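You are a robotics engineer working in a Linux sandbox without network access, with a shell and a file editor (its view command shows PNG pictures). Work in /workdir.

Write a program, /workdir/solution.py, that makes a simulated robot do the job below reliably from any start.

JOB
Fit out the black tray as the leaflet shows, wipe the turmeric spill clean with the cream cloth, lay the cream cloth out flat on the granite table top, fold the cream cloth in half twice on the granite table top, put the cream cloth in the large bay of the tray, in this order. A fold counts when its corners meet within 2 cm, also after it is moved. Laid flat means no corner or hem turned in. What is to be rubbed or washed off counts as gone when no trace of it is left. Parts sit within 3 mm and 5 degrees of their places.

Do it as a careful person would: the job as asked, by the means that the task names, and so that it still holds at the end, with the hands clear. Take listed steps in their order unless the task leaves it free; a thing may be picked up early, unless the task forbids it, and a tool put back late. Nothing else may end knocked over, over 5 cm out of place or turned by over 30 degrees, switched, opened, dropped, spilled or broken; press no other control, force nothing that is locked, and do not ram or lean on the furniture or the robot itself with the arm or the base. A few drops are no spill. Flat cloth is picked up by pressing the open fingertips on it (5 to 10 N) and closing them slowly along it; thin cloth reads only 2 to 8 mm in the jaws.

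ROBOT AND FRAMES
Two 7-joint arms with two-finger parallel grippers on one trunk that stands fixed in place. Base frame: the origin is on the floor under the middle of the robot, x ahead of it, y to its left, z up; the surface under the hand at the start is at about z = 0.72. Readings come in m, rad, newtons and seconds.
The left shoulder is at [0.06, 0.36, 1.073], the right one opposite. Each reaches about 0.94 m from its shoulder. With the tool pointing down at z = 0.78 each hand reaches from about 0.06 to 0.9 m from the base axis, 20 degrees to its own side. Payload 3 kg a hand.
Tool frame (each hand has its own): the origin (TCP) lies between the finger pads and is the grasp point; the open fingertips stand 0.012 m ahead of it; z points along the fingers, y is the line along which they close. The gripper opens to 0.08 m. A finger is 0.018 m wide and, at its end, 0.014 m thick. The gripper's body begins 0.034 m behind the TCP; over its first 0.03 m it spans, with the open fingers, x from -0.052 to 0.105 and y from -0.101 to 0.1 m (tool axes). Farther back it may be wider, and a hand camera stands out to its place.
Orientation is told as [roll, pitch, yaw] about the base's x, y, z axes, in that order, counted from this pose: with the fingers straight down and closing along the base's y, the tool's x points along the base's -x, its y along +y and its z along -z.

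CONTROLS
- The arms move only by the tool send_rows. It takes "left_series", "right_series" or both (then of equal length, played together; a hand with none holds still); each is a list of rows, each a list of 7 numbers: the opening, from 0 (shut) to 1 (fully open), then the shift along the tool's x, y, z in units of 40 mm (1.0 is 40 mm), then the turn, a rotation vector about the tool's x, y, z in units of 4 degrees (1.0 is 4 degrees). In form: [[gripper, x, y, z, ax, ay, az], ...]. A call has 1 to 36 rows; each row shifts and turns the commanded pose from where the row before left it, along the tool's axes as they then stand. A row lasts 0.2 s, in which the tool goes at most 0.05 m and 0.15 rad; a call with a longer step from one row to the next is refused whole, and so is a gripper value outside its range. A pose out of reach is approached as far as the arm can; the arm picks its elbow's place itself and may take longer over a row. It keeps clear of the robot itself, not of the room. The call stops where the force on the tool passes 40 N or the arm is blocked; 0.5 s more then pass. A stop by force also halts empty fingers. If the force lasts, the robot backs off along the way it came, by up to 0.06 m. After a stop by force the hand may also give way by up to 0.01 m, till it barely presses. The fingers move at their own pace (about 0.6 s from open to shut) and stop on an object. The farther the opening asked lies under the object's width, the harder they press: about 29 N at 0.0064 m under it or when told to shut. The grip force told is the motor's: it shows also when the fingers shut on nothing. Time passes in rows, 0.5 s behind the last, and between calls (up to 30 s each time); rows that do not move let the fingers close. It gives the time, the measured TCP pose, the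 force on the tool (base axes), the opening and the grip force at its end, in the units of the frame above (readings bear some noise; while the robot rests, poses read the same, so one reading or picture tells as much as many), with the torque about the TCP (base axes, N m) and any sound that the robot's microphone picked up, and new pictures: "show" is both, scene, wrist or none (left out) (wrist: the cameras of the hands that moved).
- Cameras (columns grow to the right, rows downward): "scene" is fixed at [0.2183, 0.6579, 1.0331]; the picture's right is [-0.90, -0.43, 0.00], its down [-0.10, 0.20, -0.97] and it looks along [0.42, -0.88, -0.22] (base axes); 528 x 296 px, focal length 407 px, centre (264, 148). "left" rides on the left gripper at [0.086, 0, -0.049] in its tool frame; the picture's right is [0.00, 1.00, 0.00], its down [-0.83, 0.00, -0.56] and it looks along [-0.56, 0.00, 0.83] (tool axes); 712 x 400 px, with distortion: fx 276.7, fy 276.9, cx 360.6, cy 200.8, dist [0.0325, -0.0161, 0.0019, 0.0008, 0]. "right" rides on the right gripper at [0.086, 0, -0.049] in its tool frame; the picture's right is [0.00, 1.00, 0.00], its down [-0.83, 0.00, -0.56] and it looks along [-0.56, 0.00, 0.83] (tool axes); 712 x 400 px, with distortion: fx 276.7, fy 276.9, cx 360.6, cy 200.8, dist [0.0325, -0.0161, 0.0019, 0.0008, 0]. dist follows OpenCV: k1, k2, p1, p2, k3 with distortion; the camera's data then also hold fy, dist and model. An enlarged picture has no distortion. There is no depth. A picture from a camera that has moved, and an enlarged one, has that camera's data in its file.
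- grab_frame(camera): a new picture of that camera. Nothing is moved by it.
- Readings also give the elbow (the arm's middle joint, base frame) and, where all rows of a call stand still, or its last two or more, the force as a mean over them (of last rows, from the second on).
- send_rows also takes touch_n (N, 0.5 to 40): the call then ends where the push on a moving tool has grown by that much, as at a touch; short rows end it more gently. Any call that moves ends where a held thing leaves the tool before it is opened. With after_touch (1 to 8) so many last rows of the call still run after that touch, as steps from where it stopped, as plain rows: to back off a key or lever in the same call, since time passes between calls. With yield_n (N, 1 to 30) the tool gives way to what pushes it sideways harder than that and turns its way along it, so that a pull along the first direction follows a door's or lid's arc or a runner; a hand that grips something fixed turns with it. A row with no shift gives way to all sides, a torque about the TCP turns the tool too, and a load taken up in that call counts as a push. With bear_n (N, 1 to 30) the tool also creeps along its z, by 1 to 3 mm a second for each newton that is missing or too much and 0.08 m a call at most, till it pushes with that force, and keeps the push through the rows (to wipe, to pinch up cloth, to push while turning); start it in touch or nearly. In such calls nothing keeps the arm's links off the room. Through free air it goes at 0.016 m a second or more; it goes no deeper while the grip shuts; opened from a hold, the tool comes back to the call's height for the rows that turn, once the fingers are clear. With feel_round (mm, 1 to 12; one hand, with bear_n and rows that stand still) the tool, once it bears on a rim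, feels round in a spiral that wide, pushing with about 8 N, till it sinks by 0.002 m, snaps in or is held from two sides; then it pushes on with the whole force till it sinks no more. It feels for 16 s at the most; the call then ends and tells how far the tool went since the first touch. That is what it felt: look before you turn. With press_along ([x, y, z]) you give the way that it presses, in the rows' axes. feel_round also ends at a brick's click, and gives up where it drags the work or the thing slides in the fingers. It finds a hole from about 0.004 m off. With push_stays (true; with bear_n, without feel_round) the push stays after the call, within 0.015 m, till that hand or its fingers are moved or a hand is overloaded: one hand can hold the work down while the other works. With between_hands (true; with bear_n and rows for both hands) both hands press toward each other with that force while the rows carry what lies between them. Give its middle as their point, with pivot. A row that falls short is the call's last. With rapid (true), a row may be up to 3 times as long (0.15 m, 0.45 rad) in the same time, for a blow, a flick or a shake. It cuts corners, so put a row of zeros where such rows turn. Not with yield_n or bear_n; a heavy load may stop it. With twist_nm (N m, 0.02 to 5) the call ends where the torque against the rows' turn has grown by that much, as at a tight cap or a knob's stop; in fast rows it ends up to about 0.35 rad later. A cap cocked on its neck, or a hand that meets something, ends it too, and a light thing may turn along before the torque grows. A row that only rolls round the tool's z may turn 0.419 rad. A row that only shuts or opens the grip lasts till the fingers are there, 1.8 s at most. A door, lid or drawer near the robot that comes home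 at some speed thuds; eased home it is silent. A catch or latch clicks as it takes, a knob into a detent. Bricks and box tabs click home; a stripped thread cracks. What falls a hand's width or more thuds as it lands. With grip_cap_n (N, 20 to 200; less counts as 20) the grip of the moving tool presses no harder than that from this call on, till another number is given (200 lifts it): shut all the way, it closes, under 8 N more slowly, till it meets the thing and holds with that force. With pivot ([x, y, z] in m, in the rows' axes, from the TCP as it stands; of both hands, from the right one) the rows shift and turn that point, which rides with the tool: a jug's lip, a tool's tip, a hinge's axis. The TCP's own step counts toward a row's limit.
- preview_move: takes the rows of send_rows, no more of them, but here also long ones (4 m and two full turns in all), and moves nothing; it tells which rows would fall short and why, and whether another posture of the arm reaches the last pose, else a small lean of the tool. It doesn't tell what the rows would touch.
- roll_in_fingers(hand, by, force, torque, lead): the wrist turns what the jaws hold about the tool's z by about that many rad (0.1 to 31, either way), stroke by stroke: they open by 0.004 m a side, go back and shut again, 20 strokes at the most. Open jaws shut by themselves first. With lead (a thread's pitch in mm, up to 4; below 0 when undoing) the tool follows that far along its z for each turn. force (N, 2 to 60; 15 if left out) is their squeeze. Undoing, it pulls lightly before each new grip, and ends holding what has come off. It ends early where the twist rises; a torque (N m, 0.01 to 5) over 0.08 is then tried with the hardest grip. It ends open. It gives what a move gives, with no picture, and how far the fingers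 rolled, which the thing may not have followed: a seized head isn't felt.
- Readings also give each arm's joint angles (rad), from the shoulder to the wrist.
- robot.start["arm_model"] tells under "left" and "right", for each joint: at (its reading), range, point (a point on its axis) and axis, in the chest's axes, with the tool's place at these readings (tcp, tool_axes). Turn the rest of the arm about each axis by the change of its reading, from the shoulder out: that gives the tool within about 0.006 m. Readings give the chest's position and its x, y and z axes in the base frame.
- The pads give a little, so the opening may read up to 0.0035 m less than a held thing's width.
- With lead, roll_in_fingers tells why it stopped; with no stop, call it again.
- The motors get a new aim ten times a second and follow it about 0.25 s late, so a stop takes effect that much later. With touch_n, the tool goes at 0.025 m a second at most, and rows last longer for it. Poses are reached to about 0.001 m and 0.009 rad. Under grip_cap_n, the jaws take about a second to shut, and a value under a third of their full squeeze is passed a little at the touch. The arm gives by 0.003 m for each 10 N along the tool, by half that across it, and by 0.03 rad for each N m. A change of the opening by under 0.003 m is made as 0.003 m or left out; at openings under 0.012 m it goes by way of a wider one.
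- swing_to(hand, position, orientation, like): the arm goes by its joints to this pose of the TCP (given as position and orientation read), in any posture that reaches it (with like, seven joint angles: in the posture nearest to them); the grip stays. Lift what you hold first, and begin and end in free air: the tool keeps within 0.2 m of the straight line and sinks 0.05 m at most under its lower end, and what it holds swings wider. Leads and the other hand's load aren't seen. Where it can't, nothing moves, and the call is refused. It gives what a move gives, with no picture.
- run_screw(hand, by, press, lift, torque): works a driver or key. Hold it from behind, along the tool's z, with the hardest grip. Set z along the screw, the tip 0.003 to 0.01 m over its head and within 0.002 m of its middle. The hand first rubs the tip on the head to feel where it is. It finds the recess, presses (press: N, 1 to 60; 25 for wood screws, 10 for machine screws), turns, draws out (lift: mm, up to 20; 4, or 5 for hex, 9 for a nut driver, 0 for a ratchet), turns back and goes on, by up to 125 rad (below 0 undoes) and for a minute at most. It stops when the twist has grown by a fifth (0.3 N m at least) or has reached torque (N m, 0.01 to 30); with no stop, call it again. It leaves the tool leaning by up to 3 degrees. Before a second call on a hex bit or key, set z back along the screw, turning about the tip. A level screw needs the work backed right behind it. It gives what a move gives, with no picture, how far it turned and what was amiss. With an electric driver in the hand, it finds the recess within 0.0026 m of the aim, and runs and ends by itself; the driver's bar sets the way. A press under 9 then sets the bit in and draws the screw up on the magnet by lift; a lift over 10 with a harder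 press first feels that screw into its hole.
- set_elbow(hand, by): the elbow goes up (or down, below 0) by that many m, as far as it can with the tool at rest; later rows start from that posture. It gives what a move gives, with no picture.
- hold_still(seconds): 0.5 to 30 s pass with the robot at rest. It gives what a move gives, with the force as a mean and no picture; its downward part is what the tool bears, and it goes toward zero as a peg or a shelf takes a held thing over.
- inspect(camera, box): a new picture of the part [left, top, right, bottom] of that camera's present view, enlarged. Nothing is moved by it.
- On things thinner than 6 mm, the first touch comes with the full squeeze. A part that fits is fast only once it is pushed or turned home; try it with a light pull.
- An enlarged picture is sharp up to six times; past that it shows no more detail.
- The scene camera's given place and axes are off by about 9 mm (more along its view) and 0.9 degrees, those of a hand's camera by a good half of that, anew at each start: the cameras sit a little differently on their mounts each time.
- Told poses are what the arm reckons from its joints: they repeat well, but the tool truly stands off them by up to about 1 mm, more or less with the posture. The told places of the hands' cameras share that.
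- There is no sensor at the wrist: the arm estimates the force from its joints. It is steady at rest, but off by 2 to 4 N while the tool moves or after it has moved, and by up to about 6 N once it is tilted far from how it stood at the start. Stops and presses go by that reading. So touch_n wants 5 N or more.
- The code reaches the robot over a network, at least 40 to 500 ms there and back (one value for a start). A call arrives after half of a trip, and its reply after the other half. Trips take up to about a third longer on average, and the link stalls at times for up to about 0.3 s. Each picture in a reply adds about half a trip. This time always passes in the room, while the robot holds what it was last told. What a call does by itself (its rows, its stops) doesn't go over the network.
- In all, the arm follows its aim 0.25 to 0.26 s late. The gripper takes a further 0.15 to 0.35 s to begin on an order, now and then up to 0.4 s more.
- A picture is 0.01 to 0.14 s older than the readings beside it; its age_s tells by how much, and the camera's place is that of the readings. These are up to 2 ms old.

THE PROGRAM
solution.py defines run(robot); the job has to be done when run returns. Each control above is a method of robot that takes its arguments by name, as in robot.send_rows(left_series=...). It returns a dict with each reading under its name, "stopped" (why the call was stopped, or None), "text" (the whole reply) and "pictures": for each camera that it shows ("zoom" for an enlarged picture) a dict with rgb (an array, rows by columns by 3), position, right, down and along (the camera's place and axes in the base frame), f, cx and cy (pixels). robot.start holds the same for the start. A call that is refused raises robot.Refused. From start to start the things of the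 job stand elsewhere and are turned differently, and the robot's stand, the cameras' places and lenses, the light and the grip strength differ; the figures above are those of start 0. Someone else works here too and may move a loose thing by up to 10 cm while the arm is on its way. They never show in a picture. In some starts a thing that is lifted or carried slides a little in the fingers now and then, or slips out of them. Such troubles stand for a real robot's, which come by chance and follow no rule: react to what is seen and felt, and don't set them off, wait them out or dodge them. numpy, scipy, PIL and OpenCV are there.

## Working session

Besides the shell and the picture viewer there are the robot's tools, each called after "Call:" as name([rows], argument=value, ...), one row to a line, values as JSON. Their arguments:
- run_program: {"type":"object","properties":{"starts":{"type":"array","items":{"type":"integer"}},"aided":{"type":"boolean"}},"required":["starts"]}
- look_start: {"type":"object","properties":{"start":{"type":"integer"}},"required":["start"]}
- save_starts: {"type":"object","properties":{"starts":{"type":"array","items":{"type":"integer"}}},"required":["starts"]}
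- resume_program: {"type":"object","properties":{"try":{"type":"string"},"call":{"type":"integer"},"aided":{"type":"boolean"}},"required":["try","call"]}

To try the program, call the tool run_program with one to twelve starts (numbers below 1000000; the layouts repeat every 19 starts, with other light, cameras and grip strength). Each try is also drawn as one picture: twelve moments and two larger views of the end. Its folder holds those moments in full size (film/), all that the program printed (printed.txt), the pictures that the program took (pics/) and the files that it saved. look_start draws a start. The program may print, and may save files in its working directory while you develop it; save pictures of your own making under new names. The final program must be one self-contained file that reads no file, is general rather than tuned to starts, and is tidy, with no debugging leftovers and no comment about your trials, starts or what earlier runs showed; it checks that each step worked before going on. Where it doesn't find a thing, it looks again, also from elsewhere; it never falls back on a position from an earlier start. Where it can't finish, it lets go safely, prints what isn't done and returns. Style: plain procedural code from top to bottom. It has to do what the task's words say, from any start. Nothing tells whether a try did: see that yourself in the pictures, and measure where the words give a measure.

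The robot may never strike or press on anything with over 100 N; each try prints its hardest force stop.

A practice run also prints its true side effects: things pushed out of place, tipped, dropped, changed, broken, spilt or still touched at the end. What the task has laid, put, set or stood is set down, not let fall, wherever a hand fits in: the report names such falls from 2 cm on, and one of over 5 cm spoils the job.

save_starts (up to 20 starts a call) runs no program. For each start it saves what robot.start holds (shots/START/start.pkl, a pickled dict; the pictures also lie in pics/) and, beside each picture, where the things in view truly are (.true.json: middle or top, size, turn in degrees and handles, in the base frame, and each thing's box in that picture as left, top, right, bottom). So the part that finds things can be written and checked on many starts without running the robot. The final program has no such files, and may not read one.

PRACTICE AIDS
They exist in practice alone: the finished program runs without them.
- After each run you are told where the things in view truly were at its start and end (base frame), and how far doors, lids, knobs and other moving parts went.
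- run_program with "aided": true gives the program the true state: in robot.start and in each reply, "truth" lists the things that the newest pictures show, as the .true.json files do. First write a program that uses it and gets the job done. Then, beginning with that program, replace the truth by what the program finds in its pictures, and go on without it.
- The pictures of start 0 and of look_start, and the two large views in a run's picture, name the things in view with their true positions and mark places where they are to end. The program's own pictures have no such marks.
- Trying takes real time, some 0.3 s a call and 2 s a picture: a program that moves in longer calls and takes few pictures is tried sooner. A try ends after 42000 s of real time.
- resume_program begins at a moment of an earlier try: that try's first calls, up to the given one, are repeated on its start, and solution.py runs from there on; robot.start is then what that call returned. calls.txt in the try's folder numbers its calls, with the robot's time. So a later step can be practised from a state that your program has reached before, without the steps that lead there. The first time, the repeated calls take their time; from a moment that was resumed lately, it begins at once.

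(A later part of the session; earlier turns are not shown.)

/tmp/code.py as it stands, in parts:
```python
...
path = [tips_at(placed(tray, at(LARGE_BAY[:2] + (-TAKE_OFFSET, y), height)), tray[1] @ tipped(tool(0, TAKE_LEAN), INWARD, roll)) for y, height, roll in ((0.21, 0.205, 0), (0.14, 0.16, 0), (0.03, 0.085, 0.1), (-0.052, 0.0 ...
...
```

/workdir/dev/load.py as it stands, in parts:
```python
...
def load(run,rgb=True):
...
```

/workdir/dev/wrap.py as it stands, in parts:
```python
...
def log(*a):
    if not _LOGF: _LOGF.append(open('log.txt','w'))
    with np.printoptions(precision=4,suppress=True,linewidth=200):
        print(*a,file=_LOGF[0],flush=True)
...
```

View /workdir/view/a.png

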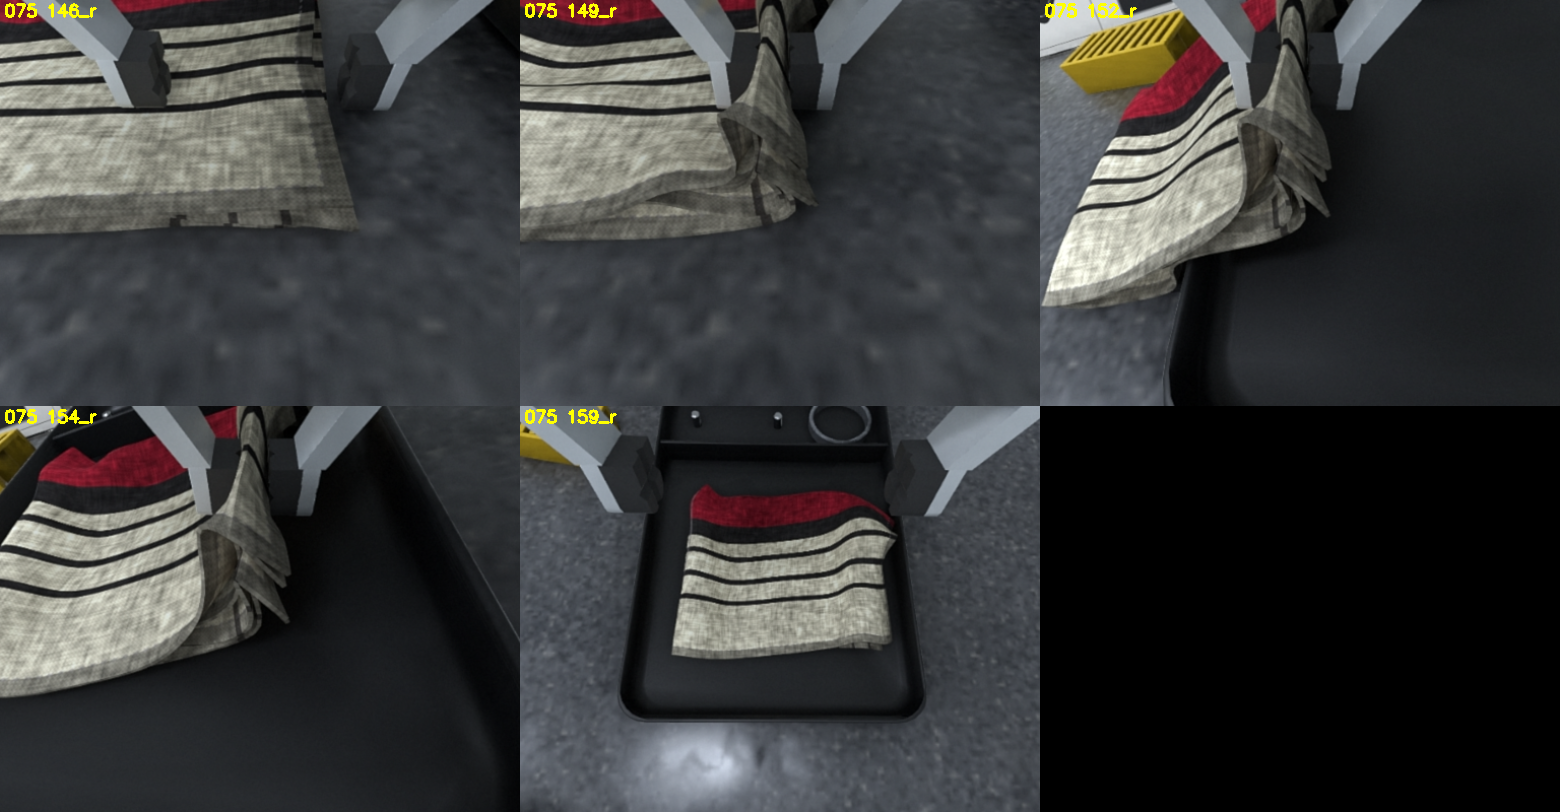

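```bash
cd /workdir && cat > dev/mv.py <<'EOF'
# mv.py RUNDIR: when tray and parts moved (truth)
import sys,pickle,numpy as np
def calls(d):
    f=open(d+'/calls.pkl','rb')
    while True:
        try: yield pickle.load(f)
        except EOFError: return
if __name__=='__main__':
  for d in sys.argv[2:]:
    print('==',d); last={}
    for n,(name,kw,r) in enumerate(calls(d)):
        for x in r.get('truth') or []:
            if any(k in x['name'] for k in sys.argv[1].split(',')):
                v=np.r_[x.get('centre',x.get('top')),x.get('turn_deg',x.get('turn',x.get('yaw',0)))]
                k=x['name']
                if k in last and (abs(v-last[k][1])[:3].max()>0.0015 or abs(v-last[k][1])[3]>1.1): print(' ',k,last[k][0],'->',n,r.get('time',''),np.round((v-last[k][1])*[1000,1000,1000,1]))
                if k not in last or (abs(v-last[k][1])[:3].max()>0.0015 or abs(v-last[k][1])[3]>1.1): last[k]=(n,v)
                else: last[k]=(n,last[k][1])
EOF
python3 - <<'EOF'
import sys; sys.path.insert(0,'dev')
from mv import calls
for n,(a,b,r) in enumerate(calls('runs/074_start382')):
    if r.get('truth'):
        for x in r['truth']: print({k:v for k,v in x.items() if k not in ('corners','own_corners')})
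        break
EOF
python3 dev/mv.py 'black tray,scourer,rack' runs/074_start382; python3 dev/mv.py 'black tray' runs/074_start3{81,83,84,86,87,90,91,92,97,98} runs/068_start{3,5,14,16}
```

```text
{'name': 'yellow rack', 'centre': [0.761, 0.063, 0.734], 'size': [0.11, 0.052, 0.028], 'yaw': 108.0, 'tilt': 0, 'foot_top_z': [0.72, 0.748]}
{'name': 'white soap tub', 'centre': [0.686, 0.175, 0.742], 'size': [0.052, 0.052, 0.044], 'yaw': -104.0, 'tilt': 0, 'foot_top_z': [0.72, 0.764]}
{'name': 'green scourer', 'centre': [0.632, -0.002, 0.73], 'size': [0.095, 0.05, 0.02], 'yaw': -79.0, 'tilt': 0, 'foot_top_z': [0.72, 0.74]}
{'name': 'cream cloth', 'centre': [0.642, 0.349, 0.725], 'top_z': 0.749, 'lies_open': 0.57}
{'name': 'turmeric spill', 'centre': [0.59, 0.05, 0.72], 'size': [0.18, 0.15, 0.001], 'yaw': -90.0, 'tilt': 0, 'foot_top_z': [0.72, 0.721]}
{'name': 'granite table top', 'top': [0.65, 0.05, 0.72], 'size': [1.34, 0.85], 'yaw': -90.0}
{'name': 'large bay of the tray', 'top': [0.602, -0.285, 0.724], 'size': [0.202, 0.229], 'yaw': -90.0}
{'name': 'black tray', 'centre': [0.645, -0.285, 0.733], 'size': [0.21, 0.32, 0.026], 'yaw': -90.0, 'tilt': 0, 'foot_top_z': [0.72, 0.746]}
{'name': 'leaflet', 'centre': [0.955, 0.001, 0.853], 'size': [0.42, 0.193, 0.265], 'yaw': -92.0, 'tilt': 0, 'foot_top_z': [0.72, 0.985]}
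== runs/074_start382
  yellow rack 19 -> 20 50.6 [ 1.  0. 44.  0.]
  yellow rack 20 -> 21 55.3 [-269. -112.   -3. -288.]
  yellow rack 21 -> 22 56.9 [ -1.  -1. -32.   0.]
  yellow rack 23 -> 24 60.2 [ 1.  0. -9.  0.]
  yellow rack 35 -> 36 80.6 [ 0.  1. 44.  0.]
  yellow rack 36 -> 37 81.9 [-12.  -9. -44.   5.]
  yellow rack 51 -> 52 100.1 [ 0.  1. 45.  0.]
  yellow rack 52 -> 53 101.8 [  8. -14. -45.   3.]
  yellow rack 65 -> 66 119.8 [0. 2. 1. 0.]
  yellow rack 67 -> 68 122.1 [ 0.  0. 44.  0.]
  yellow rack 68 -> 69 127.2 [ 273. -180.   -2.   82.]
  yellow rack 70 -> 71 128.8 [ -1.   0. -21.   0.]
  yellow rack 72 -> 73 132.6 [  0.   1. -18.   0.]
  yellow rack 74 -> 75 135.1 [ 4.  1.  0. -1.]
  black tray 74 -> 75 135.1 [3. 1. 0. 0.]
  yellow rack 114 -> 115 216.4 [ 3. -3.  0. -3.]
  black tray 114 -> 115 216.4 [ 2.  2.  0. -3.]
  green scourer 122 -> 123 227.6 [-3. 59.  0.  0.]
  green scourer 123 -> 124  [-1.  3.  0.  0.]
  green scourer 124 -> 125 230.8 [0. 2. 0. 0.]
  green scourer 132 -> 133 241.8 [ 0.  0. 45.  0.]
  green scourer 133 -> 134 246.0 [ 137. -309.   -2.  -12.]
  green scourer 135 -> 136 247.2 [ 0.  0. 59.  0.]
  green scourer 136 -> 137 250.4 [ 19. -33.   0. 270.]
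  green scourer 138 -> 139 252.1 [  0.   1. -42.   0.]
  green scourer 139 -> 140 255.9 [ -31.   30.    0. -272.]
  green scourer 141 -> 142 257.5 [ -2.   0. -23.   1.]
  green scourer 142 -> 143 258.7 [2. 0. 1. 0.]
  green scourer 143 -> 144 260.3 [ 0.  0. -6.  0.]
== runs/074_start381
  black tray 32 -> 33 80.2 [3. 0. 0. 0.]
== runs/074_start383
  black tray 22 -> 23 68.0 [2. 0. 0. 0.]
== runs/074_start384
  black tray 22 -> 23 62.8 [2. 0. 0. 0.]
== runs/074_start386
  black tray 22 -> 23 56.3 [2. 0. 0. 0.]
  black tray 41 -> 42 84.6 [-2.  1.  0.  0.]
== runs/074_start387
  black tray 22 -> 23 54.6 [3. 0. 0. 0.]
== runs/074_start390
  black tray 33 -> 34 84.1 [2. 0. 0. 0.]
  black tray 50 -> 51 114.5 [-2.  1.  0.  0.]
== runs/074_start391
== runs/074_start392
  black tray 28 -> 29 67.0 [2. 0. 0. 0.]
  black tray 82 -> 83 176.7 [ 0.  3.  0. -2.]
== runs/074_start397
  black tray 22 -> 23 65.7 [3. 0. 0. 0.]
  black tray 41 -> 42 109.1 [-3. -1.  0. -1.]
== runs/074_start398
== runs/068_start3
  black tray 26 -> 27 64.4 [2. 0. 0. 0.]
  black tray 45 -> 46 96.9 [-2.  2.  0. -1.]
== runs/068_start5
  black tray 41 -> 42 104.0 [ 2.  1.  0. -2.]
== runs/068_start14
  black tray 26 -> 27 66.2 [2. 0. 0. 0.]
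  black tray 45 -> 46 112.9 [-1. -1.  0. -2.]
== runs/068_start16
  black tray 22 -> 23 66.5 [2. 0. 0. 0.]
  black tray 84 -> 85 212.5 [ 2.  5.  0. -4.]
```

```bash
cd /workdir && p(){ awk -v a=$2 -v b=$3 '/^  #/{n=substr($1,2)+0} n>=a&&n<=b' runs/$1/log.txt | sed -e 's/(\[\[.*//' | cut -c1-210; }; p 074_start382 33 39; echo ...; p 074_start382 72 78; echo ...; p 074_start382 104 149; echo; p 074_start392 78 84; echo; p 068_start16 82 86; sed -n 1,45p src/20_find.py
```

```text
  #33 76.5 send_ {'touch_n': 10} R [0.494, -0.0491, 0.7518] [0.0, 0.0, 0.002] F[-0.7, 0.6, 0.5] w0.0701 
  #34 78.3 send_ {'grip_cap_n': 25} R [0.4939, -0.049, 0.7519] [0.0, 0.0, 0.002] F[-0.6, 0.7, 0.4] w0.0512 
  #35 79.4 hold_ {'seconds': 0.5} 
  #36 80.6 send_  R [0.4937, -0.0491, 0.7953] [0.0, 0.0, 0.002] F[0.2, 0.7, -0.9] w0.0512 
  #37 81.9 send_  R [0.4932, -0.0948, 0.7963] [-0.002, 0.0, 0.37] F[0.1, 1.5, 0.8] w0.0 stopped in row 4 (right hand): the held thing left the tool; the commanded pose is now the measured one
  #38 83.0 hold_ {'seconds': 0.5} 
  #39 grab_frame right 
...
  #72 130.0 send_  R [0.7612, -0.2481, 0.7726] [0.004, -0.016, 1.574] F[0.7, 1.6, -0.4] w0.0512 
  #73 132.6 send_ {'touch_n': 7} R [0.7609, -0.2469, 0.7551] [0.004, -0.01, 1.572] F[-1.1, 2.2, 4.0] w0.0512 
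standing -0.0007953796022726056
  #74 133.8 send_  R [0.7611, -0.2469, 0.7549] [0.007, -0.016, 1.573] F[-2.1, 2.3, 5.2] w0.0536 
  #75 135.1 send_  R [0.7608, -0.2473, 0.7834] [0.004, -0.018, 1.573] F[-0.6, 2.2, -0.2] w0.0552 
  #76 136.4 send_  R [0.7603, -0.2472, 0.8214] [0.005, -0.018, 1.573] F[-0.3, 0.8, -0.3] w0.08 
  #77 137.4 send_  R [0.7616, -0.2477, 0.8223] [0.002, 0.002, 1.573] F[-0.9, 0.5, -1.2] w0.08 
  #78 grab_frame right 
in place [51. 58.]
  part rack [ 0.7652 -0.2455  0.724 ] 88.8 0.34 0.0
seated rack [ 0.0039  0.0018 -0.    ] -1.0658172925731275
...
  #104 grab_frame right 
  part scourer [ 0.6025 -0.0219  0.752 ] 94.8 3.4 0.53
  part scourer [ 0.6327 -0.0013  0.72  ] 101.2 0.31 0.53
  part tub [0.4833 0.048  0.724 ] 135.2 0.18 0.0
  part tub [0.4831 0.0511 0.72  ] 135.2 0.22 0.0
  #105 182.3 send_  R [0.4826, 0.0507, 0.7892] [0.0, 0.0, 1.574] F[-0.9, 1.0, -1.6] w0.0701 
  #106 183.9 send_ {'touch_n': 10} R [0.4827, 0.0517, 0.7612] [0.0, 0.0, 1.574] F[0.6, 1.8, 0.3] w0.0701 
  #107 185.7 send_ {'grip_cap_n': 25} R [0.4827, 0.0516, 0.7612] [0.0, 0.0, 1.574] F[0.4, 1.7, 0.4] w0.0515 
  #108 186.8 hold_ {'seconds': 0.5} 
  #109 188.0 send_  R [0.4833, 0.0511, 0.805] [0.0, 0.0, 1.574] F[0.2, 1.3, -2.6] w0.0515 
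  #110 193.8 send_  R [0.7624, -0.3453, 0.8063] [-0.004, 0.002, 1.557] F[-0.5, 0.9, -2.3] w0.0515 
  #111 grab_frame right 
hold tub [ 0.0005 -0.      0.0412] [-0.0029 -0.0013  0.0421] [ 0.0113 -0.032   0.0001] 0.0007839156792101865 0.2916666666666667
in place [25. 15.]
  #112 195.3 send_  R [0.7621, -0.3485, 0.7826] [-0.012, 0.033, 1.562] F[-0.7, -0.4, -2.2] w0.0515 
  #113 196.5 send_  R [0.7621, -0.3484, 0.7827] [-0.012, 0.033, 1.562] F[-0.7, -0.3, -2.2] w0.0515 
  #114 198.8 send_ {'touch_n': 7} R [0.763, -0.3476, 0.7712] [-0.012, 0.033, 1.562] F[-0.9, 1.6, -1.5] w0.0515 stopped in row 9 (right hand): the force on the tool changed by as much as was asked; the commanded
standing 0.005016180096743761
  #115 216.4 send_ {'bear_n': 15, 'feel_round': 4} R [0.7633, -0.3485, 0.7642] [-0.01, 0.033, 1.557] F[0.8, 0.3, 3.8] w0.0512  the right tool went since the first touch: [0.0004, 0.0004, -0.0011]
  #116 218.8 send_  R [0.7633, -0.3486, 0.7641] [-0.008, 0.031, 1.559] F[-0.9, 1.4, -2.1] w0.0601 
  #117 220.0 send_  R [0.7619, -0.3481, 0.791] [-0.008, 0.032, 1.566] F[-0.1, 1.0, -1.0] w0.0601 
  #118 221.5 send_  R [0.7614, -0.3476, 0.8376] [-0.008, 0.032, 1.566] F[-0.1, 0.7, 0.5] w0.08 
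  #119 222.5 send_  R [0.764, -0.347, 0.8386] [0.0, 0.0, 1.566] F[-0.9, 0.3, -0.2] w0.08 
  #120 grab_frame right 
in place [79. 18.]
  part tub [ 0.7637 -0.3491  0.724 ] 180.0 0.23 0.0
seated tub [ 0.0001 -0.0025  0.    ] 0.0
grasp scourer {'cost': np.float64(-0.5988958508200447), 'hand': 'right', 'position': array([ 0.6341, -0.0017,  0.738 ]), 'width': 0.068, 'direct': True, 'roll': 0, 'gap': np.float64(0.09024146802912097)} -4.534
  #121 223.7 send_  R [0.7641, -0.3468, 0.8797] [-0.001, 0.0, 1.567] F[0.2, 1.1, -0.5] w0.08 
  #122 226.2 send_  R [0.6353, -0.0013, 0.8809] [-0.004, 0.0, 1.745] F[0.7, 0.0, -0.9] w0.08 
  #123 227.6 send_  R [0.6337, -0.0018, 0.7976] [0.0, -0.001, 1.747] F[0.5, 0.3, 0.3] w0.08 
  #124 grab_frame right 
  part scourer [0.633  0.0352 0.752 ] 99.4 12.22 0.0
  part scourer [0.6295 0.059  0.72  ] 101.6 0.21 0.0
grasp scourer {'cost': np.float64(-0.6092954856951173), 'hand': 'right', 'position': array([0.6295, 0.059 , 0.738 ]), 'width': 0.068, 'direct': True, 'roll': 0, 'gap': np.float64(0.13799328076608672)} -4.509899
  #125 230.8 send_  R [0.6344, -0.002, 0.8805] [0.0, -0.001, 1.745] F[0.6, 0.7, -0.6] w0.08 
  #126 231.8 send_  R [0.6295, 0.0589, 0.8795] [0.005, 0.005, 1.773] F[0.5, 0.2, -0.8] w0.08 
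  #127 233.2 send_  R [0.6293, 0.0597, 0.7979] [0.0, -0.002, 1.773] F[-0.1, 0.9, -0.7] w0.08 
  #128 grab_frame right 
  part scourer [0.6317 0.0541 0.752 ] 102.2 12.41 0.0
  part scourer [0.629 0.063 0.72 ] 101.6 0.25 0.0
  #129 235.8 send_  R [0.6289, 0.0631, 0.7662] [0.001, -0.007, 1.775] F[0.2, 1.3, 0.1] w0.0679 
  #130 237.5 send_ {'touch_n': 10} R [0.6286, 0.0625, 0.7381] [-0.002, 0.002, 1.775] F[0.7, 1.1, -0.2] w0.0679 
  #131 239.6 send_ {'grip_cap_n': 25} R [0.6287, 0.0625, 0.7384] [-0.003, 0.002, 1.775] F[0.5, 1.1, -0.3] w0.0496 
  #132 240.7 hold_ {'seconds': 0.5} 
  #133 241.8 send_  R [0.6281, 0.0627, 0.7829] [-0.002, 0.002, 1.775] F[-0.1, 1.2, -1.5] w0.0496 
  #134 246.0 send_  R [0.7655, -0.2468, 0.7811] [-0.003, 0.0, 1.562] F[0.4, 1.5, -0.5] w0.0496 
  #135 grab_frame right 
hold scourer [-0.0005  0.0001  0.0184] [-0.0007 -0.0002  0.0179] [-0.004  -0.0054  0.0006] 0.0001632217011610647 0.4166666666666667
in place [42.  0.]
  #136 247.2 send_  R [0.7656, -0.2464, 0.8405] [-0.003, 0.0, 1.564] F[1.0, 0.5, -1.2] w0.0496 
  #137 250.4 send_  R [0.7843, -0.2796, 0.8405] [-0.001, -0.002, -0.009] F[-0.2, 1.7, -0.8] w0.0496 
  #138 grab_frame right 
rim [ 0.636  -0.2803  0.72  ] -2.22 [12. 30.] 50
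tray [[ 0.6489 -0.2897]
 [ 0.6418 -0.287 ]
 [ 0.6489 -0.2881]] 0.24592385170187958
  #139 252.1 send_  R [0.784, -0.2792, 0.7982] [-0.001, -0.002, -0.007] F[0.8, 1.3, 0.3] w0.0496 
  #140 255.9 send_  R [0.7525, -0.2483, 0.7982] [-0.002, 0.007, 1.524] F[-0.7, 1.7, -0.7] w0.0496 
  #141 grab_frame right 
hold scourer [-0.0007 -0.0002  0.0179] [-0.0008 -0.0003  0.0176] [ 0.0025 -0.011  -0.001 ] 0.00014505367793074214 0.4166666666666667
  #142 257.5 send_  R [0.7512, -0.2479, 0.7751] [0.002, 0.023, 1.532] F[-0.6, 1.4, -0.9] w0.0496 
  #143 258.7 send_  R [0.7526, -0.2483, 0.7762] [-0.005, 0.016, 1.533] F[-1.1, 0.9, -0.9] w0.0496 
  #144 260.3 send_ {'touch_n': 7} R [0.7529, -0.2484, 0.7706] [-0.003, 0.013, 1.531] F[-0.3, 0.2, 3.7] w0.0496 
standing 0.0009918538799356114
  #145 262.1 send_  R [0.7528, -0.2486, 0.7705] [-0.003, 0.013, 1.531] F[-1.1, 0.6, -0.9] w0.0586 
  #146 263.3 send_  R [0.752, -0.2481, 0.7973] [0.003, 0.018, 1.531] F[-0.1, 0.2, -0.9] w0.0586 
  #147 264.8 send_  R [0.7521, -0.2483, 0.8415] [0.004, 0.017, 1.54] F[0.0, 0.1, -0.1] w0.08 
  #148 265.8 send_  R [0.7527, -0.2477, 0.8429] [-0.002, 0.0, 1.526] F[-0.6, 1.0, -0.3] w0.08 
  #149 grab_frame right 
in place [13. 49.]
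  part scourer [ 0.7533 -0.2487  0.752 ] 87.5 0.37 0.0
seated scourer [ 0.001  -0.0009 -0.    ] -0.3114469694838018
STAGE fitted 149 265.8
TRUTH fitted [[0.645, 0.381, 0.724], [0.47, 0.236, 0.724], [0.566, 0.363, 0.722], [0.818, 0.461, 0.721]] 0.57 0.749

  #78 153.4 send_  R [0.7592, -0.4475, 0.8033] [0.0, 0.005, 1.572] F[-0.4, 1.2, -2.6] w0.0513 
  #79 grab_frame right 
hold tub [0.0002 0.0001 0.041 ] [-0.0012  0.0007  0.0414] [ 0.0077 -0.0307  0.    ] 0.00043807214164903345 0.4444444444444444
in place [25. 20.]
  #80 155.3 send_  R [0.7609, -0.4488, 0.7816] [-0.014, 0.031, 1.571] F[0.7, 0.9, -2.1] w0.0513 
  #81 156.6 send_  R [0.7595, -0.448, 0.7813] [-0.007, 0.035, 1.573] F[0.9, 0.4, -1.5] w0.0513 
  #82 159.0 send_ {'touch_n': 7} R [0.7608, -0.4489, 0.7727] [-0.011, 0.035, 1.573] F[1.3, 0.5, -2.6] w0.0513 stopped in row 8 (right hand): the force on the tool changed by as much as was asked; the commanded 
standing 0.007321548368143471
  #83 176.7 send_ {'bear_n': 15, 'feel_round': 4} R [0.7596, -0.45, 0.764] [-0.009, 0.034, 1.558] F[-1.1, -2.3, 6.6] w0.0513  the right tool went since the first touch: [0.0001, -0.0006, -0.001]
  #84 179.2 send_  R [0.7595, -0.4501, 0.7639] [-0.009, 0.032, 1.558] F[-0.5, 0.3, -1.4] w0.0603 

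  #82 190.2 send_  R [0.7596, -0.3489, 0.7827] [-0.004, 0.033, 1.574] F[-1.6, -2.9, -0.4] w0.0515 
  #83 191.7 send_  R [0.759, -0.35, 0.7823] [-0.004, 0.033, 1.566] F[-1.2, -3.0, -0.6] w0.0515 
  #84 194.3 send_ {'touch_n': 7} R [0.7597, -0.3499, 0.7733] [-0.009, 0.038, 1.565] F[2.6, -0.8, 0.7] w0.0515 stopped in row 8 (right hand): the force on the tool changed by as much as was asked; the commanded 
standing 0.007068760919733408
  #85 212.5 send_ {'bear_n': 15, 'feel_round': 4} R [0.7598, -0.3512, 0.7649] [0.009, 0.024, 1.588] F[0.5, 2.7, 6.1] w0.0511  the right tool went since the first touch: [0.0003, -0.0011, -0.001]
  #86 215.1 send_  R [0.7599, -0.3513, 0.7649] [0.007, 0.026, 1.588] F[-1.8, -2.4, 0.6] w0.0601 


# ---------------------------------------------------------------- finding rigid things

# For each part: its size, how deep the fingertips take it, its seat in the tray's frame, and
# how far off the seat it may look. The pins centre the rack and the ring centres the tub.
# The tray's frame lies on the table under its middle, with x pointing to the small bay.
PARTS = {
    "rack": {"size": (0.110, 0.052, 0.028), "depth": 0.008,
             "seat": (0.115, 0.037, 0.004), "play": 0.0035},
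    "tub": {"size": (0.052, 0.052, 0.044), "depth": 0.015,
            "seat": (0.115, -0.063, 0.004), "play": 0.0035},
    "scourer": {"size": (0.095, 0.050, 0.020), "depth": 0.014,
                "seat": (0.115, 0.037, 0.032), "play": 0.0022},
}
TRAY_SIZE = np.array([0.32, 0.21, 0.026])
TRAY_RIM = np.array([0.1587, 0.104, 0.023])
LARGE_BAY, BAY_SIZE = np.array([-0.0425, 0.0, 0.004]), np.array([0.229, 0.202])
PINS = np.array([[0.115, 0.077, 0.015], [0.115, -0.003, 0.015]])
RING, RING_RADIUS = np.array([0.115, -0.063, 0.014]), 0.0308
LEAFLET_HALF, LEAFLET_SLOPE, LEAFLET_DEPTH, LEAFLET_HEIGHT = 0.21, 0.5, 0.195, 0.265

# Hue range in degrees, least saturation, least brightness.
COLOURS = {"rack": (40, 56, 0.45, 0.25), "tub": (66, 100, 0.38, 0.6),
           "scourer": (104, 150, 0.28, 0.12), "red": (335, 368, 0.45, 0.25)}


def hsv_of(rgb):
    return np.moveaxis(cv2.cvtColor(blur(rgb, 0.8), cv2.COLOR_RGB2HSV), 2, 0)


def coloured(rgb, name):
    hue, saturation, value = hsv_of(rgb)
    low, high, least_saturation, least_value = COLOURS[name]
    return ((hue - low) % 360 < high - low) & (saturation > least_saturation) & (value > least_value)


def frame_on_table(xy, yaw):
    return at(xy, TABLE), spin(yaw)


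def placed(frame, points):
    return frame[0] + np.asarray(points) @ frame[1].T
```

```bash
cd /workdir && sed -n 45,290p src/20_find.py; cat dev/load.py | head -60
```

```text
def within(frame, points):
    return (np.asarray(points) - frame[0]) @ frame[1]


def circle(radius, z=0.0, count=48):
    angles = np.arange(count) * 2 * np.pi / count
    return np.c_[radius * np.cos(angles), radius * np.sin(angles), np.full(count, z)]


def standing_box(size, margin=0.0):
    half = np.array(size[:2]) / 2 + margin
    return box_corners((-half[0], -half[1], 0), (half[0], half[1], size[2] + margin))


def find_leaflet(views):
    """The frame at the middle of the leaflet's front edge, with x pointing into it."""
    grid = make_grid((0.87, 0.0), (0.15, 0.6), 0.002)
    edge = np.zeros(grid["shape"], bool)
    for view in views:
        rgb, seen = top_view(view, grid)
        _, saturation, value = hsv_of(rgb)
        white = morph(seen & (value > 1.4) & (saturation < 0.125), cv2.MORPH_CLOSE, 1)
        for patch in blobs(white, 600):
            edge |= patch & (np.cumsum(patch, 0) == 1) & np.roll(seen, 2, 0)
    edge = to_world(grid, np.argwhere(edge.T)[:, ::-1])
    lines = [np.polyfit((a[1], b[1]), (a[0], b[0]), 1)
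             for a in edge[::10] for b in edge[::10] if b[1] - a[1] > 0.1]
    edge = max((edge[abs(np.polyval(line, edge[:, 1]) - edge[:, 0]) < 0.004] for line in lines),
               key=len, default=edge[:0])
    edge = max((edge[abs(edge[:, 1] - y) < LEAFLET_HALF + 0.01] for y in edge[:, 1]),
               key=len, default=edge)
    if len(edge) < 100 or np.ptp(edge[:, 1]) < 1.7 * LEAFLET_HALF:
        return None
    slope, offset = np.polyfit(edge[:, 1], edge[:, 0], 1)
    middle = (edge[0, 1] + edge[-1, 1]) / 2
    return frame_on_table((slope * middle + offset - 0.003, middle), -np.arctan(slope))


def leaflet_shade(view, margin=0.0):
    corners = [(x, side * (LEAFLET_HALF + margin), z) for side in (1, -1) for x, z in
               ((-margin, 0), (LEAFLET_DEPTH + margin, 0),
                (LEAFLET_SLOPE * LEAFLET_HEIGHT - margin, LEAFLET_HEIGHT + margin))]
    return silhouette(view, placed(state["leaflet"], corners))


def leaflet_gap(points):
    """How far each point lies outside the leaflet and its stand."""
    x, y, z = np.moveaxis(within(state["leaflet"], points), -1, 0)
    front = (LEAFLET_SLOPE * z - x) / np.hypot(1, LEAFLET_SLOPE)
    return np.max([front, abs(y) - LEAFLET_HALF - 0.005, z - LEAFLET_HEIGHT], axis=0)


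def box_gap(frame, size, points):
    """How far each point lies outside a box that stands on a frame."""
    half = np.array(size) / 2
    return (abs(within(frame, points) - half * UP) - half).max(-1)


def brightness(view, points):
    rgb, seen = sample(view, np.asarray(points)[None])
    return np.where(seen[0], rgb[0].mean(1), np.nan)


def find_tray(view):
    """The tray's frame, roughly, from its dark outline and the light ring in its small bay."""
    grid = make_grid((0.62, -0.15), (0.38, 0.65), 0.002)
    rgb, seen = top_view(view, grid, TABLE + 0.018)
    _, saturation, value = hsv_of(rgb)
    dark = ndimage.binary_fill_holes(morph(seen & (value < 0.62) & (saturation < 0.3),
                                           cv2.MORPH_CLOSE, 2))
    for patch in blobs(morph(dark, cv2.MORPH_OPEN, 12), 10000):
        centre, sides, angle = cv2.minAreaRect(np.argwhere(patch).astype(np.float32))
        if np.abs(np.sort(sides)[::-1] * grid["step"] - TRAY_SIZE[:2]).max() > 0.045:
            continue
        yaw = np.radians(angle + (90 if sides[0] < sides[1] else 0))
        frames = [frame_on_table(to_world(grid, centre), yaw + turn) for turn in (0, np.pi)]
        disc = np.vstack([circle(radius) for radius in np.arange(0.01, 0.034, 0.002)])
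        ridges = {**view, "rgb": cv2.morphologyEx(view["rgb"], cv2.MORPH_TOPHAT, np.ones((7, 7)))}
        return max(frames, key=lambda f: np.nansum(brightness(ridges, placed(f, RING + disc)) ** 2))
    return None


def refine_tray(view, tray):
    """The tray's frame from a close view of its pins and ring."""
    grid = make_grid(placed(tray, PINS[1]), 0.15, 0.0005)
    rgb, seen = top_view(view, grid, TABLE + PINS[0, 2])
    grey = np.log(np.clip(rgb.mean(2), 0.25, 1.0))
    radii = np.hypot(*(np.indices((151, 151)) - 75)) * grid["step"]

    def contrast(light, dark):
        kernel = light / light.sum() - dark / dark.sum()
        return np.where(seen, cv2.filter2D(grey, -1, kernel.astype(np.float32)), -1)

    def peak(score, near, radius):
        close = np.linalg.norm(grid_points(grid) - near[:2], axis=2) < radius
        best = score[close].max()
        top = blobs(close & (score > 0.9 * best)) if best > 0.15 else []
        return to_world(grid, np.argwhere(top[0]).mean(0)) if top else None

    ring_score = contrast(abs(radii - RING_RADIUS + 0.001) < 0.001,
                          abs(radii - RING_RADIUS - 0.001) < 0.001)
    pin_score = contrast(radii < 0.0035, abs(radii - 0.0055) < 0.0015)
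    ring = peak(ring_score, placed(tray, RING), 0.025)
    if ring is None:
        return None
    shift = at(ring - placed(tray, RING)[:2], 0)
    pins = [peak(pin_score, placed(tray, pin) + shift, 0.012) for pin in PINS]
    if any(pin is None for pin in pins):
        return None
    found = np.array(pins + [cast(view, project(view, at(ring, TABLE + PINS[0, 2])),
                                  TABLE + RING[2])[0, :2]])
    model = np.vstack([PINS, RING])
    yaw = heading(found[0] - found[2]) - np.pi / 2
    origins = found - (model @ spin(yaw).T)[:, :2]
    log("tray", origins, np.degrees(yaw))
    if np.abs(origins - origins.mean(0)).max() > 0.002:
        return None
    return frame_on_table(origins.mean(0), yaw)


def rim_gaps(view, tray, slack):
    """How far the dark edge lies outside the tray's rim at points round it, and how each
    of these gaps changes as the tray is shifted and turned."""
    offsets = np.arange(-slack, slack, 0.0004)
    rates, gaps = [], []
    for along, out, side in ((0, 1, 1), (0, 1, -1), (1, 0, 1), (1, 0, -1)):
        normal = side * np.eye(3)[out]
        if within(tray, view["position"]) @ normal > TRAY_RIM[out]:
            continue
        rim = np.tile((normal + UP) * TRAY_RIM, (60, 1))
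        rim[:, along] = np.linspace(-1, 1, 60) * (TRAY_RIM[along] - 0.025)
        rgb, seen = sample(view, placed(tray, rim[:, None] + offsets[:, None] * normal))
        grey = np.log(np.clip(ndimage.gaussian_filter(rgb.max(2), (0.8, 1.5)), 0.25, 0.9))
        rising = np.gradient(grey, axis=1)
        edges = ((rising == ndimage.maximum_filter1d(rising, 13)) & (rising > 0.04)
                 & (ndimage.minimum_filter1d(grey, 17) < np.log(0.42))
                 & ndimage.minimum_filter1d(seen, 9, mode="constant"))
        for point, edge in zip(rim, edges):
            if edge.any():
                rates.append([normal[0], normal[1], left_of(point) @ normal[:2]])
                gaps.append(offsets[edge][-1])
    return np.reshape(rates, (-1, 3)), np.array(gaps)


def fit_rim(view, tray):
    """The tray's frame from a view above it; None if its rim is not near the given frame."""
    for slack in (0.022, 0.007):
        rates, gaps = rim_gaps(view, tray, slack)
        if len(gaps) < 20:
            return None
        change = np.zeros(3)
        for scale in (0.005, 0.002, 0.0007):
            change = least_squares(lambda c: rates @ c - gaps, change, loss="cauchy", f_scale=scale).x
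        tray = placed(tray, at(change, 0)), tray[1] @ spin(change[2])
    agree = abs(rates @ change - gaps) < 0.0015
    log("rim", tray[0], round(np.degrees(heading(tray[1][:, 0])), 2), abs(rates[agree, :2]).sum(0), len(gaps))
    return tray if agree.mean() > 0.6 and abs(rates[agree, :2]).sum(0).min() >= 8 else None


def tray_in_place(view):
    """Whether a view from above the tray shows its rim about where it was."""
    rates, gaps = rim_gaps(view, state["tray"], 0.008)
    log("in place", abs(rates[:, :2]).sum(0))
    return abs(rates[:, :2]).sum(0).min() >= 6


def part_model(name, view, frame):
    """Points whose outline is that of the part's coloured patch."""
    if name == "rack":
        return standing_box(PARTS[name]["size"])
    if name == "scourer":
        round_off = 0.004
        core = standing_box(np.array(PARTS[name]["size"]) - 2 * round_off) + round_off * UP
        ball = [unit(step - 1) for step in np.indices((3, 3, 3)).reshape(3, -1).T]
        return (core[:, None] + round_off * np.array(ball)).reshape(-1, 3)
    # The soap lies a little under the tub's rim, which hides its near side.
    radius, rim, soap = 0.023, PARTS[name]["size"][2], 0.040
    eye = within(frame, view["position"])
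    visible = []
    for level, other in ((rim, soap), (soap, rim)):
        points = circle(radius, level, 72)
        crossing = eye + (points - eye) * (other - eye[2]) / (level - eye[2])
        visible.append(points[np.linalg.norm(crossing[:, :2], axis=1) <= radius])
    return np.vstack(visible)


def fit_outline(view, patch, name, frame, freedom):
    """Shift and turn a frame, by about `freedom` at most, till the part covers the patch."""
    ways = circle(1.0, count=72)[:, :2]
    pixels = np.argwhere(patch & ~morph(patch, cv2.MORPH_ERODE, 1) | patch & border(patch))[:, ::-1]
    spans = pixels @ ways.T
    outermost = pixels[spans.argmax(0)]
    hidden = morph(~view["clear"] | border(patch), cv2.MORPH_DILATE, 3)
    cut = hidden[outermost[:, 1], outermost[:, 0]]
    top = PARTS[name]["size"][2] * UP
    model = part_model(name, view, frame)
    spread = np.r_[freedom, 0.5]

    def moved(change):
        axes = frame[1] @ Rotation.from_rotvec(change[3:6]).as_matrix()
        return placed(frame, top + change[:3]) - axes @ top, axes

    def misfit(change):
        gap = (project(view, placed(moved(change), model)) @ ways.T).max(0) + change[6] - spans.max(0)
        return np.r_[np.where(cut, np.minimum(gap, 0), gap), change / spread]

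    fit = least_squares(misfit, np.zeros(7), x_scale=spread, loss="soft_l1",
                        bounds=(-4 * spread, 4 * spread))
    result = moved(fit.x)
    metres_per_pixel = np.linalg.norm(result[0] - view["position"]) / view["matrix"][0, 0]
    return result, float(np.sqrt(np.mean(fit.fun[:72] ** 2)) * metres_per_pixel), cut.mean()


def border(image):
    return np.pad(np.zeros(np.array(image.shape[:2]) - 2, bool), 1, constant_values=True)


def part_patches(view, name):
    mask = morph(coloured(view["rgb"], name) & view["clear"], cv2.MORPH_CLOSE, 2)
    return blobs(morph(mask, cv2.MORPH_OPEN, 1), 120)


def find_part(view, name, level=TABLE):
    """The frame under a part that stands upright on about the given level."""
    size = PARTS[name]["size"]
    best, least = None, 0.004
    for patch in part_patches(view, name)[:4]:
        pixels = np.argwhere(patch)[:, ::-1]
        points = cast(view, pixels, level + size[2])[:, :2]
        centre, sides, angle = cv2.minAreaRect(points.astype(np.float32))
        if leaflet_shade(view)[patch].all() and within(state["leaflet"], at(centre, 0))[0] > -0.02:
            continue
        frame = at(centre, level), spin(np.radians(angle + (90 if sides[0] < sides[1] else 0)))
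        frame, error, cut = fit_outline(view, patch, name, frame,
                                        (0.03, 0.03, 1e-5, 1e-4, 1e-4, 1e-4 if name == "tub" else 0.3))
        log("  part", name, frame[0], round(np.degrees(heading(frame[1][:, 0])), 1), round(error * 1000, 2), round(cut, 2))
        if error < least and cut < 0.35:
            best, least = frame, error
    return best
import pickle,glob,cv2,os,re,numpy as np
def load(run,rgb=True):
    d=run if os.path.isdir(run) else 'runs/'+run
    C=[]
    with open(d+'/calls.pkl','rb') as f:
        while True:
            try: C.append(pickle.load(f))
            except EOFError: break
    for cam in ('left','right','scene','zoom'):
        fs=sorted(glob.glob(f'{d}/pics/*_{cam}.png'),key=lambda f:int(os.path.basename(f).split('_')[0]))
        ps=[c[2]['pictures'][cam] for c in C if cam in c[2]['pictures']]
        if len(fs)!=len(ps): fs=fs[len(fs)-len(ps):] if len(fs)>len(ps) else [None]*(len(ps)-len(fs))+fs
        for f,p in zip(fs,ps):
            p['file']=f
            if rgb and f: p['rgb']=cv2.imread(f)[...,::-1].copy()
    return C
def truths(C):
    T={}
    for c in C:
        for x in c[2].get('truth') or []: T[x['name']]=x
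    return T
```

```bash
cd /workdir && cat > dev/holds.py <<'EOF'
import sys,re,glob,numpy as np
sys.path.insert(0,'dev')
from mv import calls
from scipy.spatial.transform import Rotation as R
for d in sorted(sum((glob.glob('runs/'+g+'*') for g in sys.argv[2:]),[])):
    C=list(calls(d)); n=0; o=[]
    for l in open(d+'/log.txt'):
        m=re.match(r'  #(\d+)',l)
        if m: n=int(m[1])
        if l.startswith('hold '+sys.argv[1]):
            v=[np.array(x.split(),float) for x in re.findall(r'\[([^\]]*)\]',l)]
            r=next(c[2] for c in C[n::-1] if 'right_position' in c[2])
            t=[x for x in C[n][2].get('truth') or [] if sys.argv[1] in x['name']]
            A=R.from_euler('xyz',r['right_orientation']).as_matrix()@np.diag([-1.,1,-1])
            tr=A.T@(np.array(t[0]['centre'])-r['right_position'])+[0,0,t[0]['size'][2]/2] if t else np.zeros(3)
            o.append('prior %s meas %s tilt %s true %s t%s'%(np.round(v[0]*1000,1),np.round(v[1]*1000,1),np.round(np.degrees(v[2][1]),1),np.round(tr*1000,1),t[0]['tilt'] if t else '')); want=True
        if l.startswith('standing') and o and want: o.append('st %.1f'%(1000*float(l.split()[1]))); want=False
    print(d.split('start')[1],*o)
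EOF
python3 dev/holds.py tub 074 068; python3 dev/holds.py rack 074 | cut -c1-200;  python3 dev/holds.py scourer 074 | cut -c1-200
```

```text
1 prior [-0.3 -0.1 41.1] meas [-1.7  0.  41.8] tilt -1.4 true [ 1.2 -0.2 41.3] t0 st -0.1
10 prior [ 0.2  0.1 41.2] meas [-6.7  0.  42. ] tilt -4.8 true [ 2.2  0.4 40.9] t0 st 7.9
13 prior [ 0.5  0.2 40.9] meas [-3.4 -0.1 41.8] tilt -2.1 true [-0.1 -0.4 40.2] t0 st 8.5
14 prior [ 0.2  0.1 41.2] meas [-2.7  1.5 39.8] tilt -3.5 true [ 0.5 -0.2 41.3] t0 st 8.9
15 prior [ 0.6 -0.2 40.9] meas [ 1.4  0.5 39.9] tilt -0.4 true [ 0.1  0.1 40.7] t0 st 1.5
16 prior [ 0.  -0.1 41.2] meas [-8.5  0.  42.6] tilt -6.4 true [ 1.6 -0.2 41.8] t0 st 8.0 prior [-0.1 -0.1 41.4] meas [-4.2 -1.1 42.1] tilt -2.1 true [ 1.  -0.3 40.7] t0 st 7.1
2 prior [ 0.3 -0.2 40.5] meas [-0.8 -0.2 41.9] tilt -1.7 true [ 1.   0.4 41.2] t0 st 0.3
3 prior [-0.2  0.1 40.8] meas [-1.8 -0.1 41.1] tilt -1.3 true [-0.8  0.1 41.1] t0 st 9.0
5 prior [ 0.5  0.1 41. ] meas [-1.7  0.4 42. ] tilt -2.0 true [ 2.3 -0.2 41. ] t0 st 6.7
6 prior [-0.   0.  41.1] meas [-3.3 -1.8 43.3] tilt -2.0 true [ 2.2 -0.2 41.8] t0 st 6.9
8 prior [-0.1 -0.  41. ] meas [-1.3  0.5 45.6] tilt -1.7 true [ 1.1  0.  45.1] t0 st 1.2
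9
381 prior [-0.  -0.1 41. ] meas [-1.2 -1.7 41.1] tilt -1.6 true [ 1.8  0.4 40.7] t0 st 10.0
382 prior [ 0.5 -0.  41.2] meas [-2.9 -1.3 42.1] tilt -1.8 true [ 1.7  0.5 41.3] t0 st 5.0
383 prior [ 0.6 -0.2 41.1] meas [-2.  -0.  41.8] tilt -1.4 true [ 0.1  0.2 40.8] t0 st 9.2
384 prior [ 0.3  0.  41.5] meas [ 0.8 -0.6 40.3] tilt -0.9 true [-0.2 -0.8 40.8] t0 st 1.6
386 prior [ 0.1  0.1 40.7] meas [ 0.4 -1.5 40.7] tilt -1.3 true [ 1.5  0.3 40.9] t0 st 9.0
387 prior [ 0.   0.  41.3] meas [-3.  -0.9 42.7] tilt -1.8 true [ 1.3 -0.2 41.7] t0 st 8.2
390 prior [ 0.6 -0.  41.3] meas [ 0.5 -0.3 41.8] tilt -0.2 true [ 0.2 -0.1 40.7] t0 st -0.3
391 prior [-0.1  0.1 40.9] meas [-2.1  0.4 41.6] tilt -1.7 true [-0.8  0.1 40.8] t0 st -0.2
392 prior [ 0.2  0.1 41. ] meas [-1.2  0.7 41.4] tilt -1.8 true [ 0.4  0.2 41.3] t0 st 7.3
397 prior [ 0.1  0.2 41.1] meas [-4.3 -1.3 42.7] tilt -2.7 true [ 1.2  0.3 40.8] t0 st 7.7
398 prior [ 0.2  0.1 40.6] meas [-1.4  0.9 41.3] tilt -1.6 true [ 0.5  0.7 40.5] t0 st 0.1
9 prior [ 0.1 -0.1 41.2] meas [ 0.5 -0.4 40.7] tilt -1.1 true [-0.3 -0.2 41.4] t0 st 1.3
381 prior [-0.5 -0.  32.6] meas [-1.2 -1.3 33.7] tilt 0.6 true [ 0.6 -0.  32.9] t0 st -0.7
382 prior [ 0.4 -0.1 31.6] meas [-0.2 -0.7 31.9] tilt 0.7 true [ 1.5 -0.3 30.3] t0 st -0.8
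383 prior [ 0.2  0.1 32.6] meas [-0.4  0.9 33.4] tilt 0.2 true [-0.7 -0.1 33. ] t0 st -0.4
384 prior [ 0.6  0.1 31.8] meas [-1.  -1.2 34.3] tilt 0.5 true [-2.1  0.  32. ] t0 st -1.9
386 prior [ 0.2 -0.  32.3] meas [ 0.3 -1.4 33.1] tilt 0.3 true [ 1.2  0.2 32.3] t0 st -0.5
387 prior [ 0.4 -0.  31.9] meas [-1.1 -0.5 33.3] tilt 0.0 true [ 0.3 -0.7 31.3] t0 st -1.5
390 prior [ 0.6  0.  31.8] meas [ 0.8  0.4 33.6] tilt 0.5 true [ 0.3 -0.2 32.2] t0 st -1.7
391 prior [-0.1  0.  32.4] meas [ 1.   0.5 39.1] tilt 1.3 true [-0.5 -0.6 37.6] t1 st -1.2
392 prior [ 0.7  0.1 31.7] meas [ 0.7  1.  33.1] tilt 0.4 true [ 0.9 -0.3 31.4] t0 st -1.0
397 prior [-0.1 -0.1 31.4] meas [ 0.  -1.2 32.7] tilt 0.1 true [ 0.8  0.8 31.9] t0 st -0.6
398 prior [ 0.2 -0.  31. ] meas [-1.2  1.  32.4] tilt 0.3 true [-1.1 -0.3 31.2] t0 st -0.8
9 prior [ 0.2 -0.  32.6] meas [ 1.2 -0.5 33.9] tilt -0.2 true [ 1.7 -0.2 32.6] t0 st -1.4
381 prior [ 0.5  0.  18.6] meas [-0.3 -0.7 18.1] tilt 0.3 true [ 0.8  0.3 18.2] t0 st 0.3
382 prior [-0.5  0.1 18.4] meas [-0.7 -0.2 17.9] tilt -0.3 true [ 0.2  0.5 18.1] t0 prior [-0.7 -0.2 17.9] meas [-0.8 -0.3 17.6] tilt -0.6 true [ 0.6 -0.5 18.2] t0 st 1.0
383 prior [ 0.6 -0.  18. ] meas [ 0.8  1.5 17.9] tilt 0.2 true [-0.1 -0.2 18.3] t0 st 0.3
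384 prior [-0.2  0.1 17.9] meas [-0.9 -0.9 18.6] tilt 0.4 true [-1.6 -0.3 18. ] t0 st -0.3
386 prior [-0.3 -0.1 18.3] meas [ 0.8 -1.5 26.4] tilt 0.4 true [ 1.  -0.  27.1] t0 st 0.8
387 prior [ 0.4  0.1 17.7] meas [-1.1 -0.6 18.3] tilt -0.0 true [-0.5 -0.9 18. ] t0 st -0.3
390 prior [ 0.1  0.1 18.1] meas [ 0.4  0.3 18.9] tilt 0.4 true [-0.5 -0.6 17.8] t0 st -0.5
391 prior [-0.1  0.  18.5] meas [ 0.2  0.8 18.6] tilt 0.4 true [-1.1 -0.2 18.1] t0 st -0.2
392 prior [ 0. -0. 18.] meas [ 0.8  1.8 17.9] tilt 0.1 true [ 0.1  0.2 18.1] t0 st 0.3
397 prior [-0.  -0.  18.4] meas [ 0.2 -0.4 18. ] tilt 0.3 true [-0.3  0.7 18.3] t0 st 0.3
398 prior [ 0.3  0.  18.5] meas [-1.5  1.4 18.4] tilt 0.1 true [-2.2  0.4 18.6] t0 st 0.2
9 prior [ 0.3 -0.1 18. ] meas [-0.4 -0.1 18. ] tilt 0.2 true [-1.4  0.8 17.8] t0 st 0.1
```

```bash
cd /workdir && cat > dev/seats.py <<'EOF'
import sys,re,glob,numpy as np
sys.path.insert(0,'dev')
from mv import calls
S={'yellow rack':(0.115,0.037),'white soap tub':(0.115,-0.063),'green scourer':(0.115,0.037)}
for d in sorted(sum((glob.glob('runs/'+g+'*') for g in sys.argv[1:]),[])):
    C=list(calls(d)); T={}; TT=[]
    for c in C:
        for x in c[2].get('truth') or []: T[x['name']]=x
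        TT.append(dict(T))
    t=T['black tray']; a=np.radians(t['yaw']+90); R=np.array([[np.cos(a),-np.sin(a)],[np.sin(a),np.cos(a)]])
    o=[np.round(1000*((np.array(T[k]['centre'][:2])-t['centre'][:2])@R-S[k])).astype(int) for k in S]
    n=0
    for l in open(d+'/log.txt'):
        m=re.match(r'  #(\d+)',l)
        if m: n=int(m[1])
        if l.startswith('rim'):
            v=np.array(re.findall(r'\[([^\]]*)\]',l)[0].split(),float); yaw=float(l.split(']')[1].split()[0]); t=TT[n]['black tray']
            e=v[:2]+0.115*np.array([1,np.radians(yaw)])-t['centre'][:2]-0.115*np.array([1,np.radians(t['yaw']+90)])
            o.append('| rim %s %.1f'%(np.round(1000*e,1),yaw-t['yaw']-90))
    print(d.split('start')[1],*o)
EOF
python3 dev/seats.py 074 068
```

```text
1 [ 1 -1] [ 0 -1] [1 0] | rim [-0.7  1.6] 0.2 | rim [0.1 0.9] 0.1
10 [ 0 -1] [ 0 -2] [0 1] | rim [1.9 1.4] 0.1
13 [ 2 -1] [ 0 -3] [2 0] | rim [-0.  -0.7] 0.4 | rim [ 0.7 -2.5] -0.3
14 [ 1 -1] [ 0 -2] [2 0] | rim [-0.6  0.3] 0.0 | rim [-0.4 -0.2] -0.1
15 [ 1 -1] [ 1 -1] [ 1 -1] | rim [ 0.2 -0.6] 0.4 | rim [ 0.1 -0.9] -0.2
16 [0 0] [ 1 -1] [-1  1] | rim [0.4 1.5] -0.0 | rim [1.3 0.6] -0.4 | rim [0.3 2.4] 0.3
2 [ 2 -1] [ 1 -2] [2 1] | rim [0.4 0.1] 0.1
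3 [0 0] [ 1 -1] [-1  0] | rim [-0.6 -0.3] 0.1
5 [ 1 -1] [ 0 -3] [1 0] | rim [-0.6  1.1] 0.1 | rim [-0.6  0.7] -0.3 | rim [-0.4  0.4] -0.2
6 [ 2 -1] [ 0 -2] [1 0] | rim [0.7 1.7] 0.5 | rim [1.1 1.4] 0.2
8 [0 0] [ 1 -2] [ 1 -1] | rim [-0.6  0.7] 0.6
9 [ 19 294] [-41 467] [-114  244] | rim [ 1.2 -0.7] 0.3
381 [0 0] [-1 -2] [-1  0] | rim [1.1 1.5] 0.2 | rim [2.2 0.8] -0.6
382 [1 1] [1 0] [-14   1] | rim [1. 1.] 0.1 | rim [1.2 0.4] -0.5 | rim [-14.    3.3] 0.8 | rim [2.1 1.2] 0.2
383 [ 0 -1] [ 0 -2] [ 0 -1] | rim [-0.  -0.6] 0.2 | rim [-0.4 -1.9] -0.5
384 [ 1 -1] [ 0 -1] [-1  0] | rim [ 0.6 -1.3] 0.2 | rim [ 2.  -2.8] -0.3
386 [ 1 -1] [ 1 -2] [ 1 -1] | rim [0.8 0.7] 0.0 | rim [ 1.5 -1. ] -0.6
387 [ 0 -1] [ 0 -2] [-1  0] | rim [-0.   0.8] 0.3 | rim [0.7 0.8] -0.3
390 [1 0] [ 0 -1] [1 0] | rim [0.6 0.5] 0.5 | rim [-1. -1.] -0.0
391 [1 0] [ 1 -2] [1 1] | rim [-0.4 -1.1] -0.1 | rim [ 0.1 -1.7] -0.0
392 [0 0] [ 0 -1] [-1  1] | rim [-1.  -0.1] 0.6 | rim [-0.5 -0.8] 0.1
397 [0 1] [1 0] [1 4] | rim [1.8 0.8] -0.0 | rim [2.3 0.8] 0.5
398 [ 1 -1] [ 0 -1] [2 0] | rim [-1.2 -0.2] 0.2 | rim [-0.4 -1. ] -0.2
9 [ 0 -1] [ 0 -1] [1 0] | rim [ 1.  -0.7] 0.3 | rim [ 2.5 -1.1] -0.5
```

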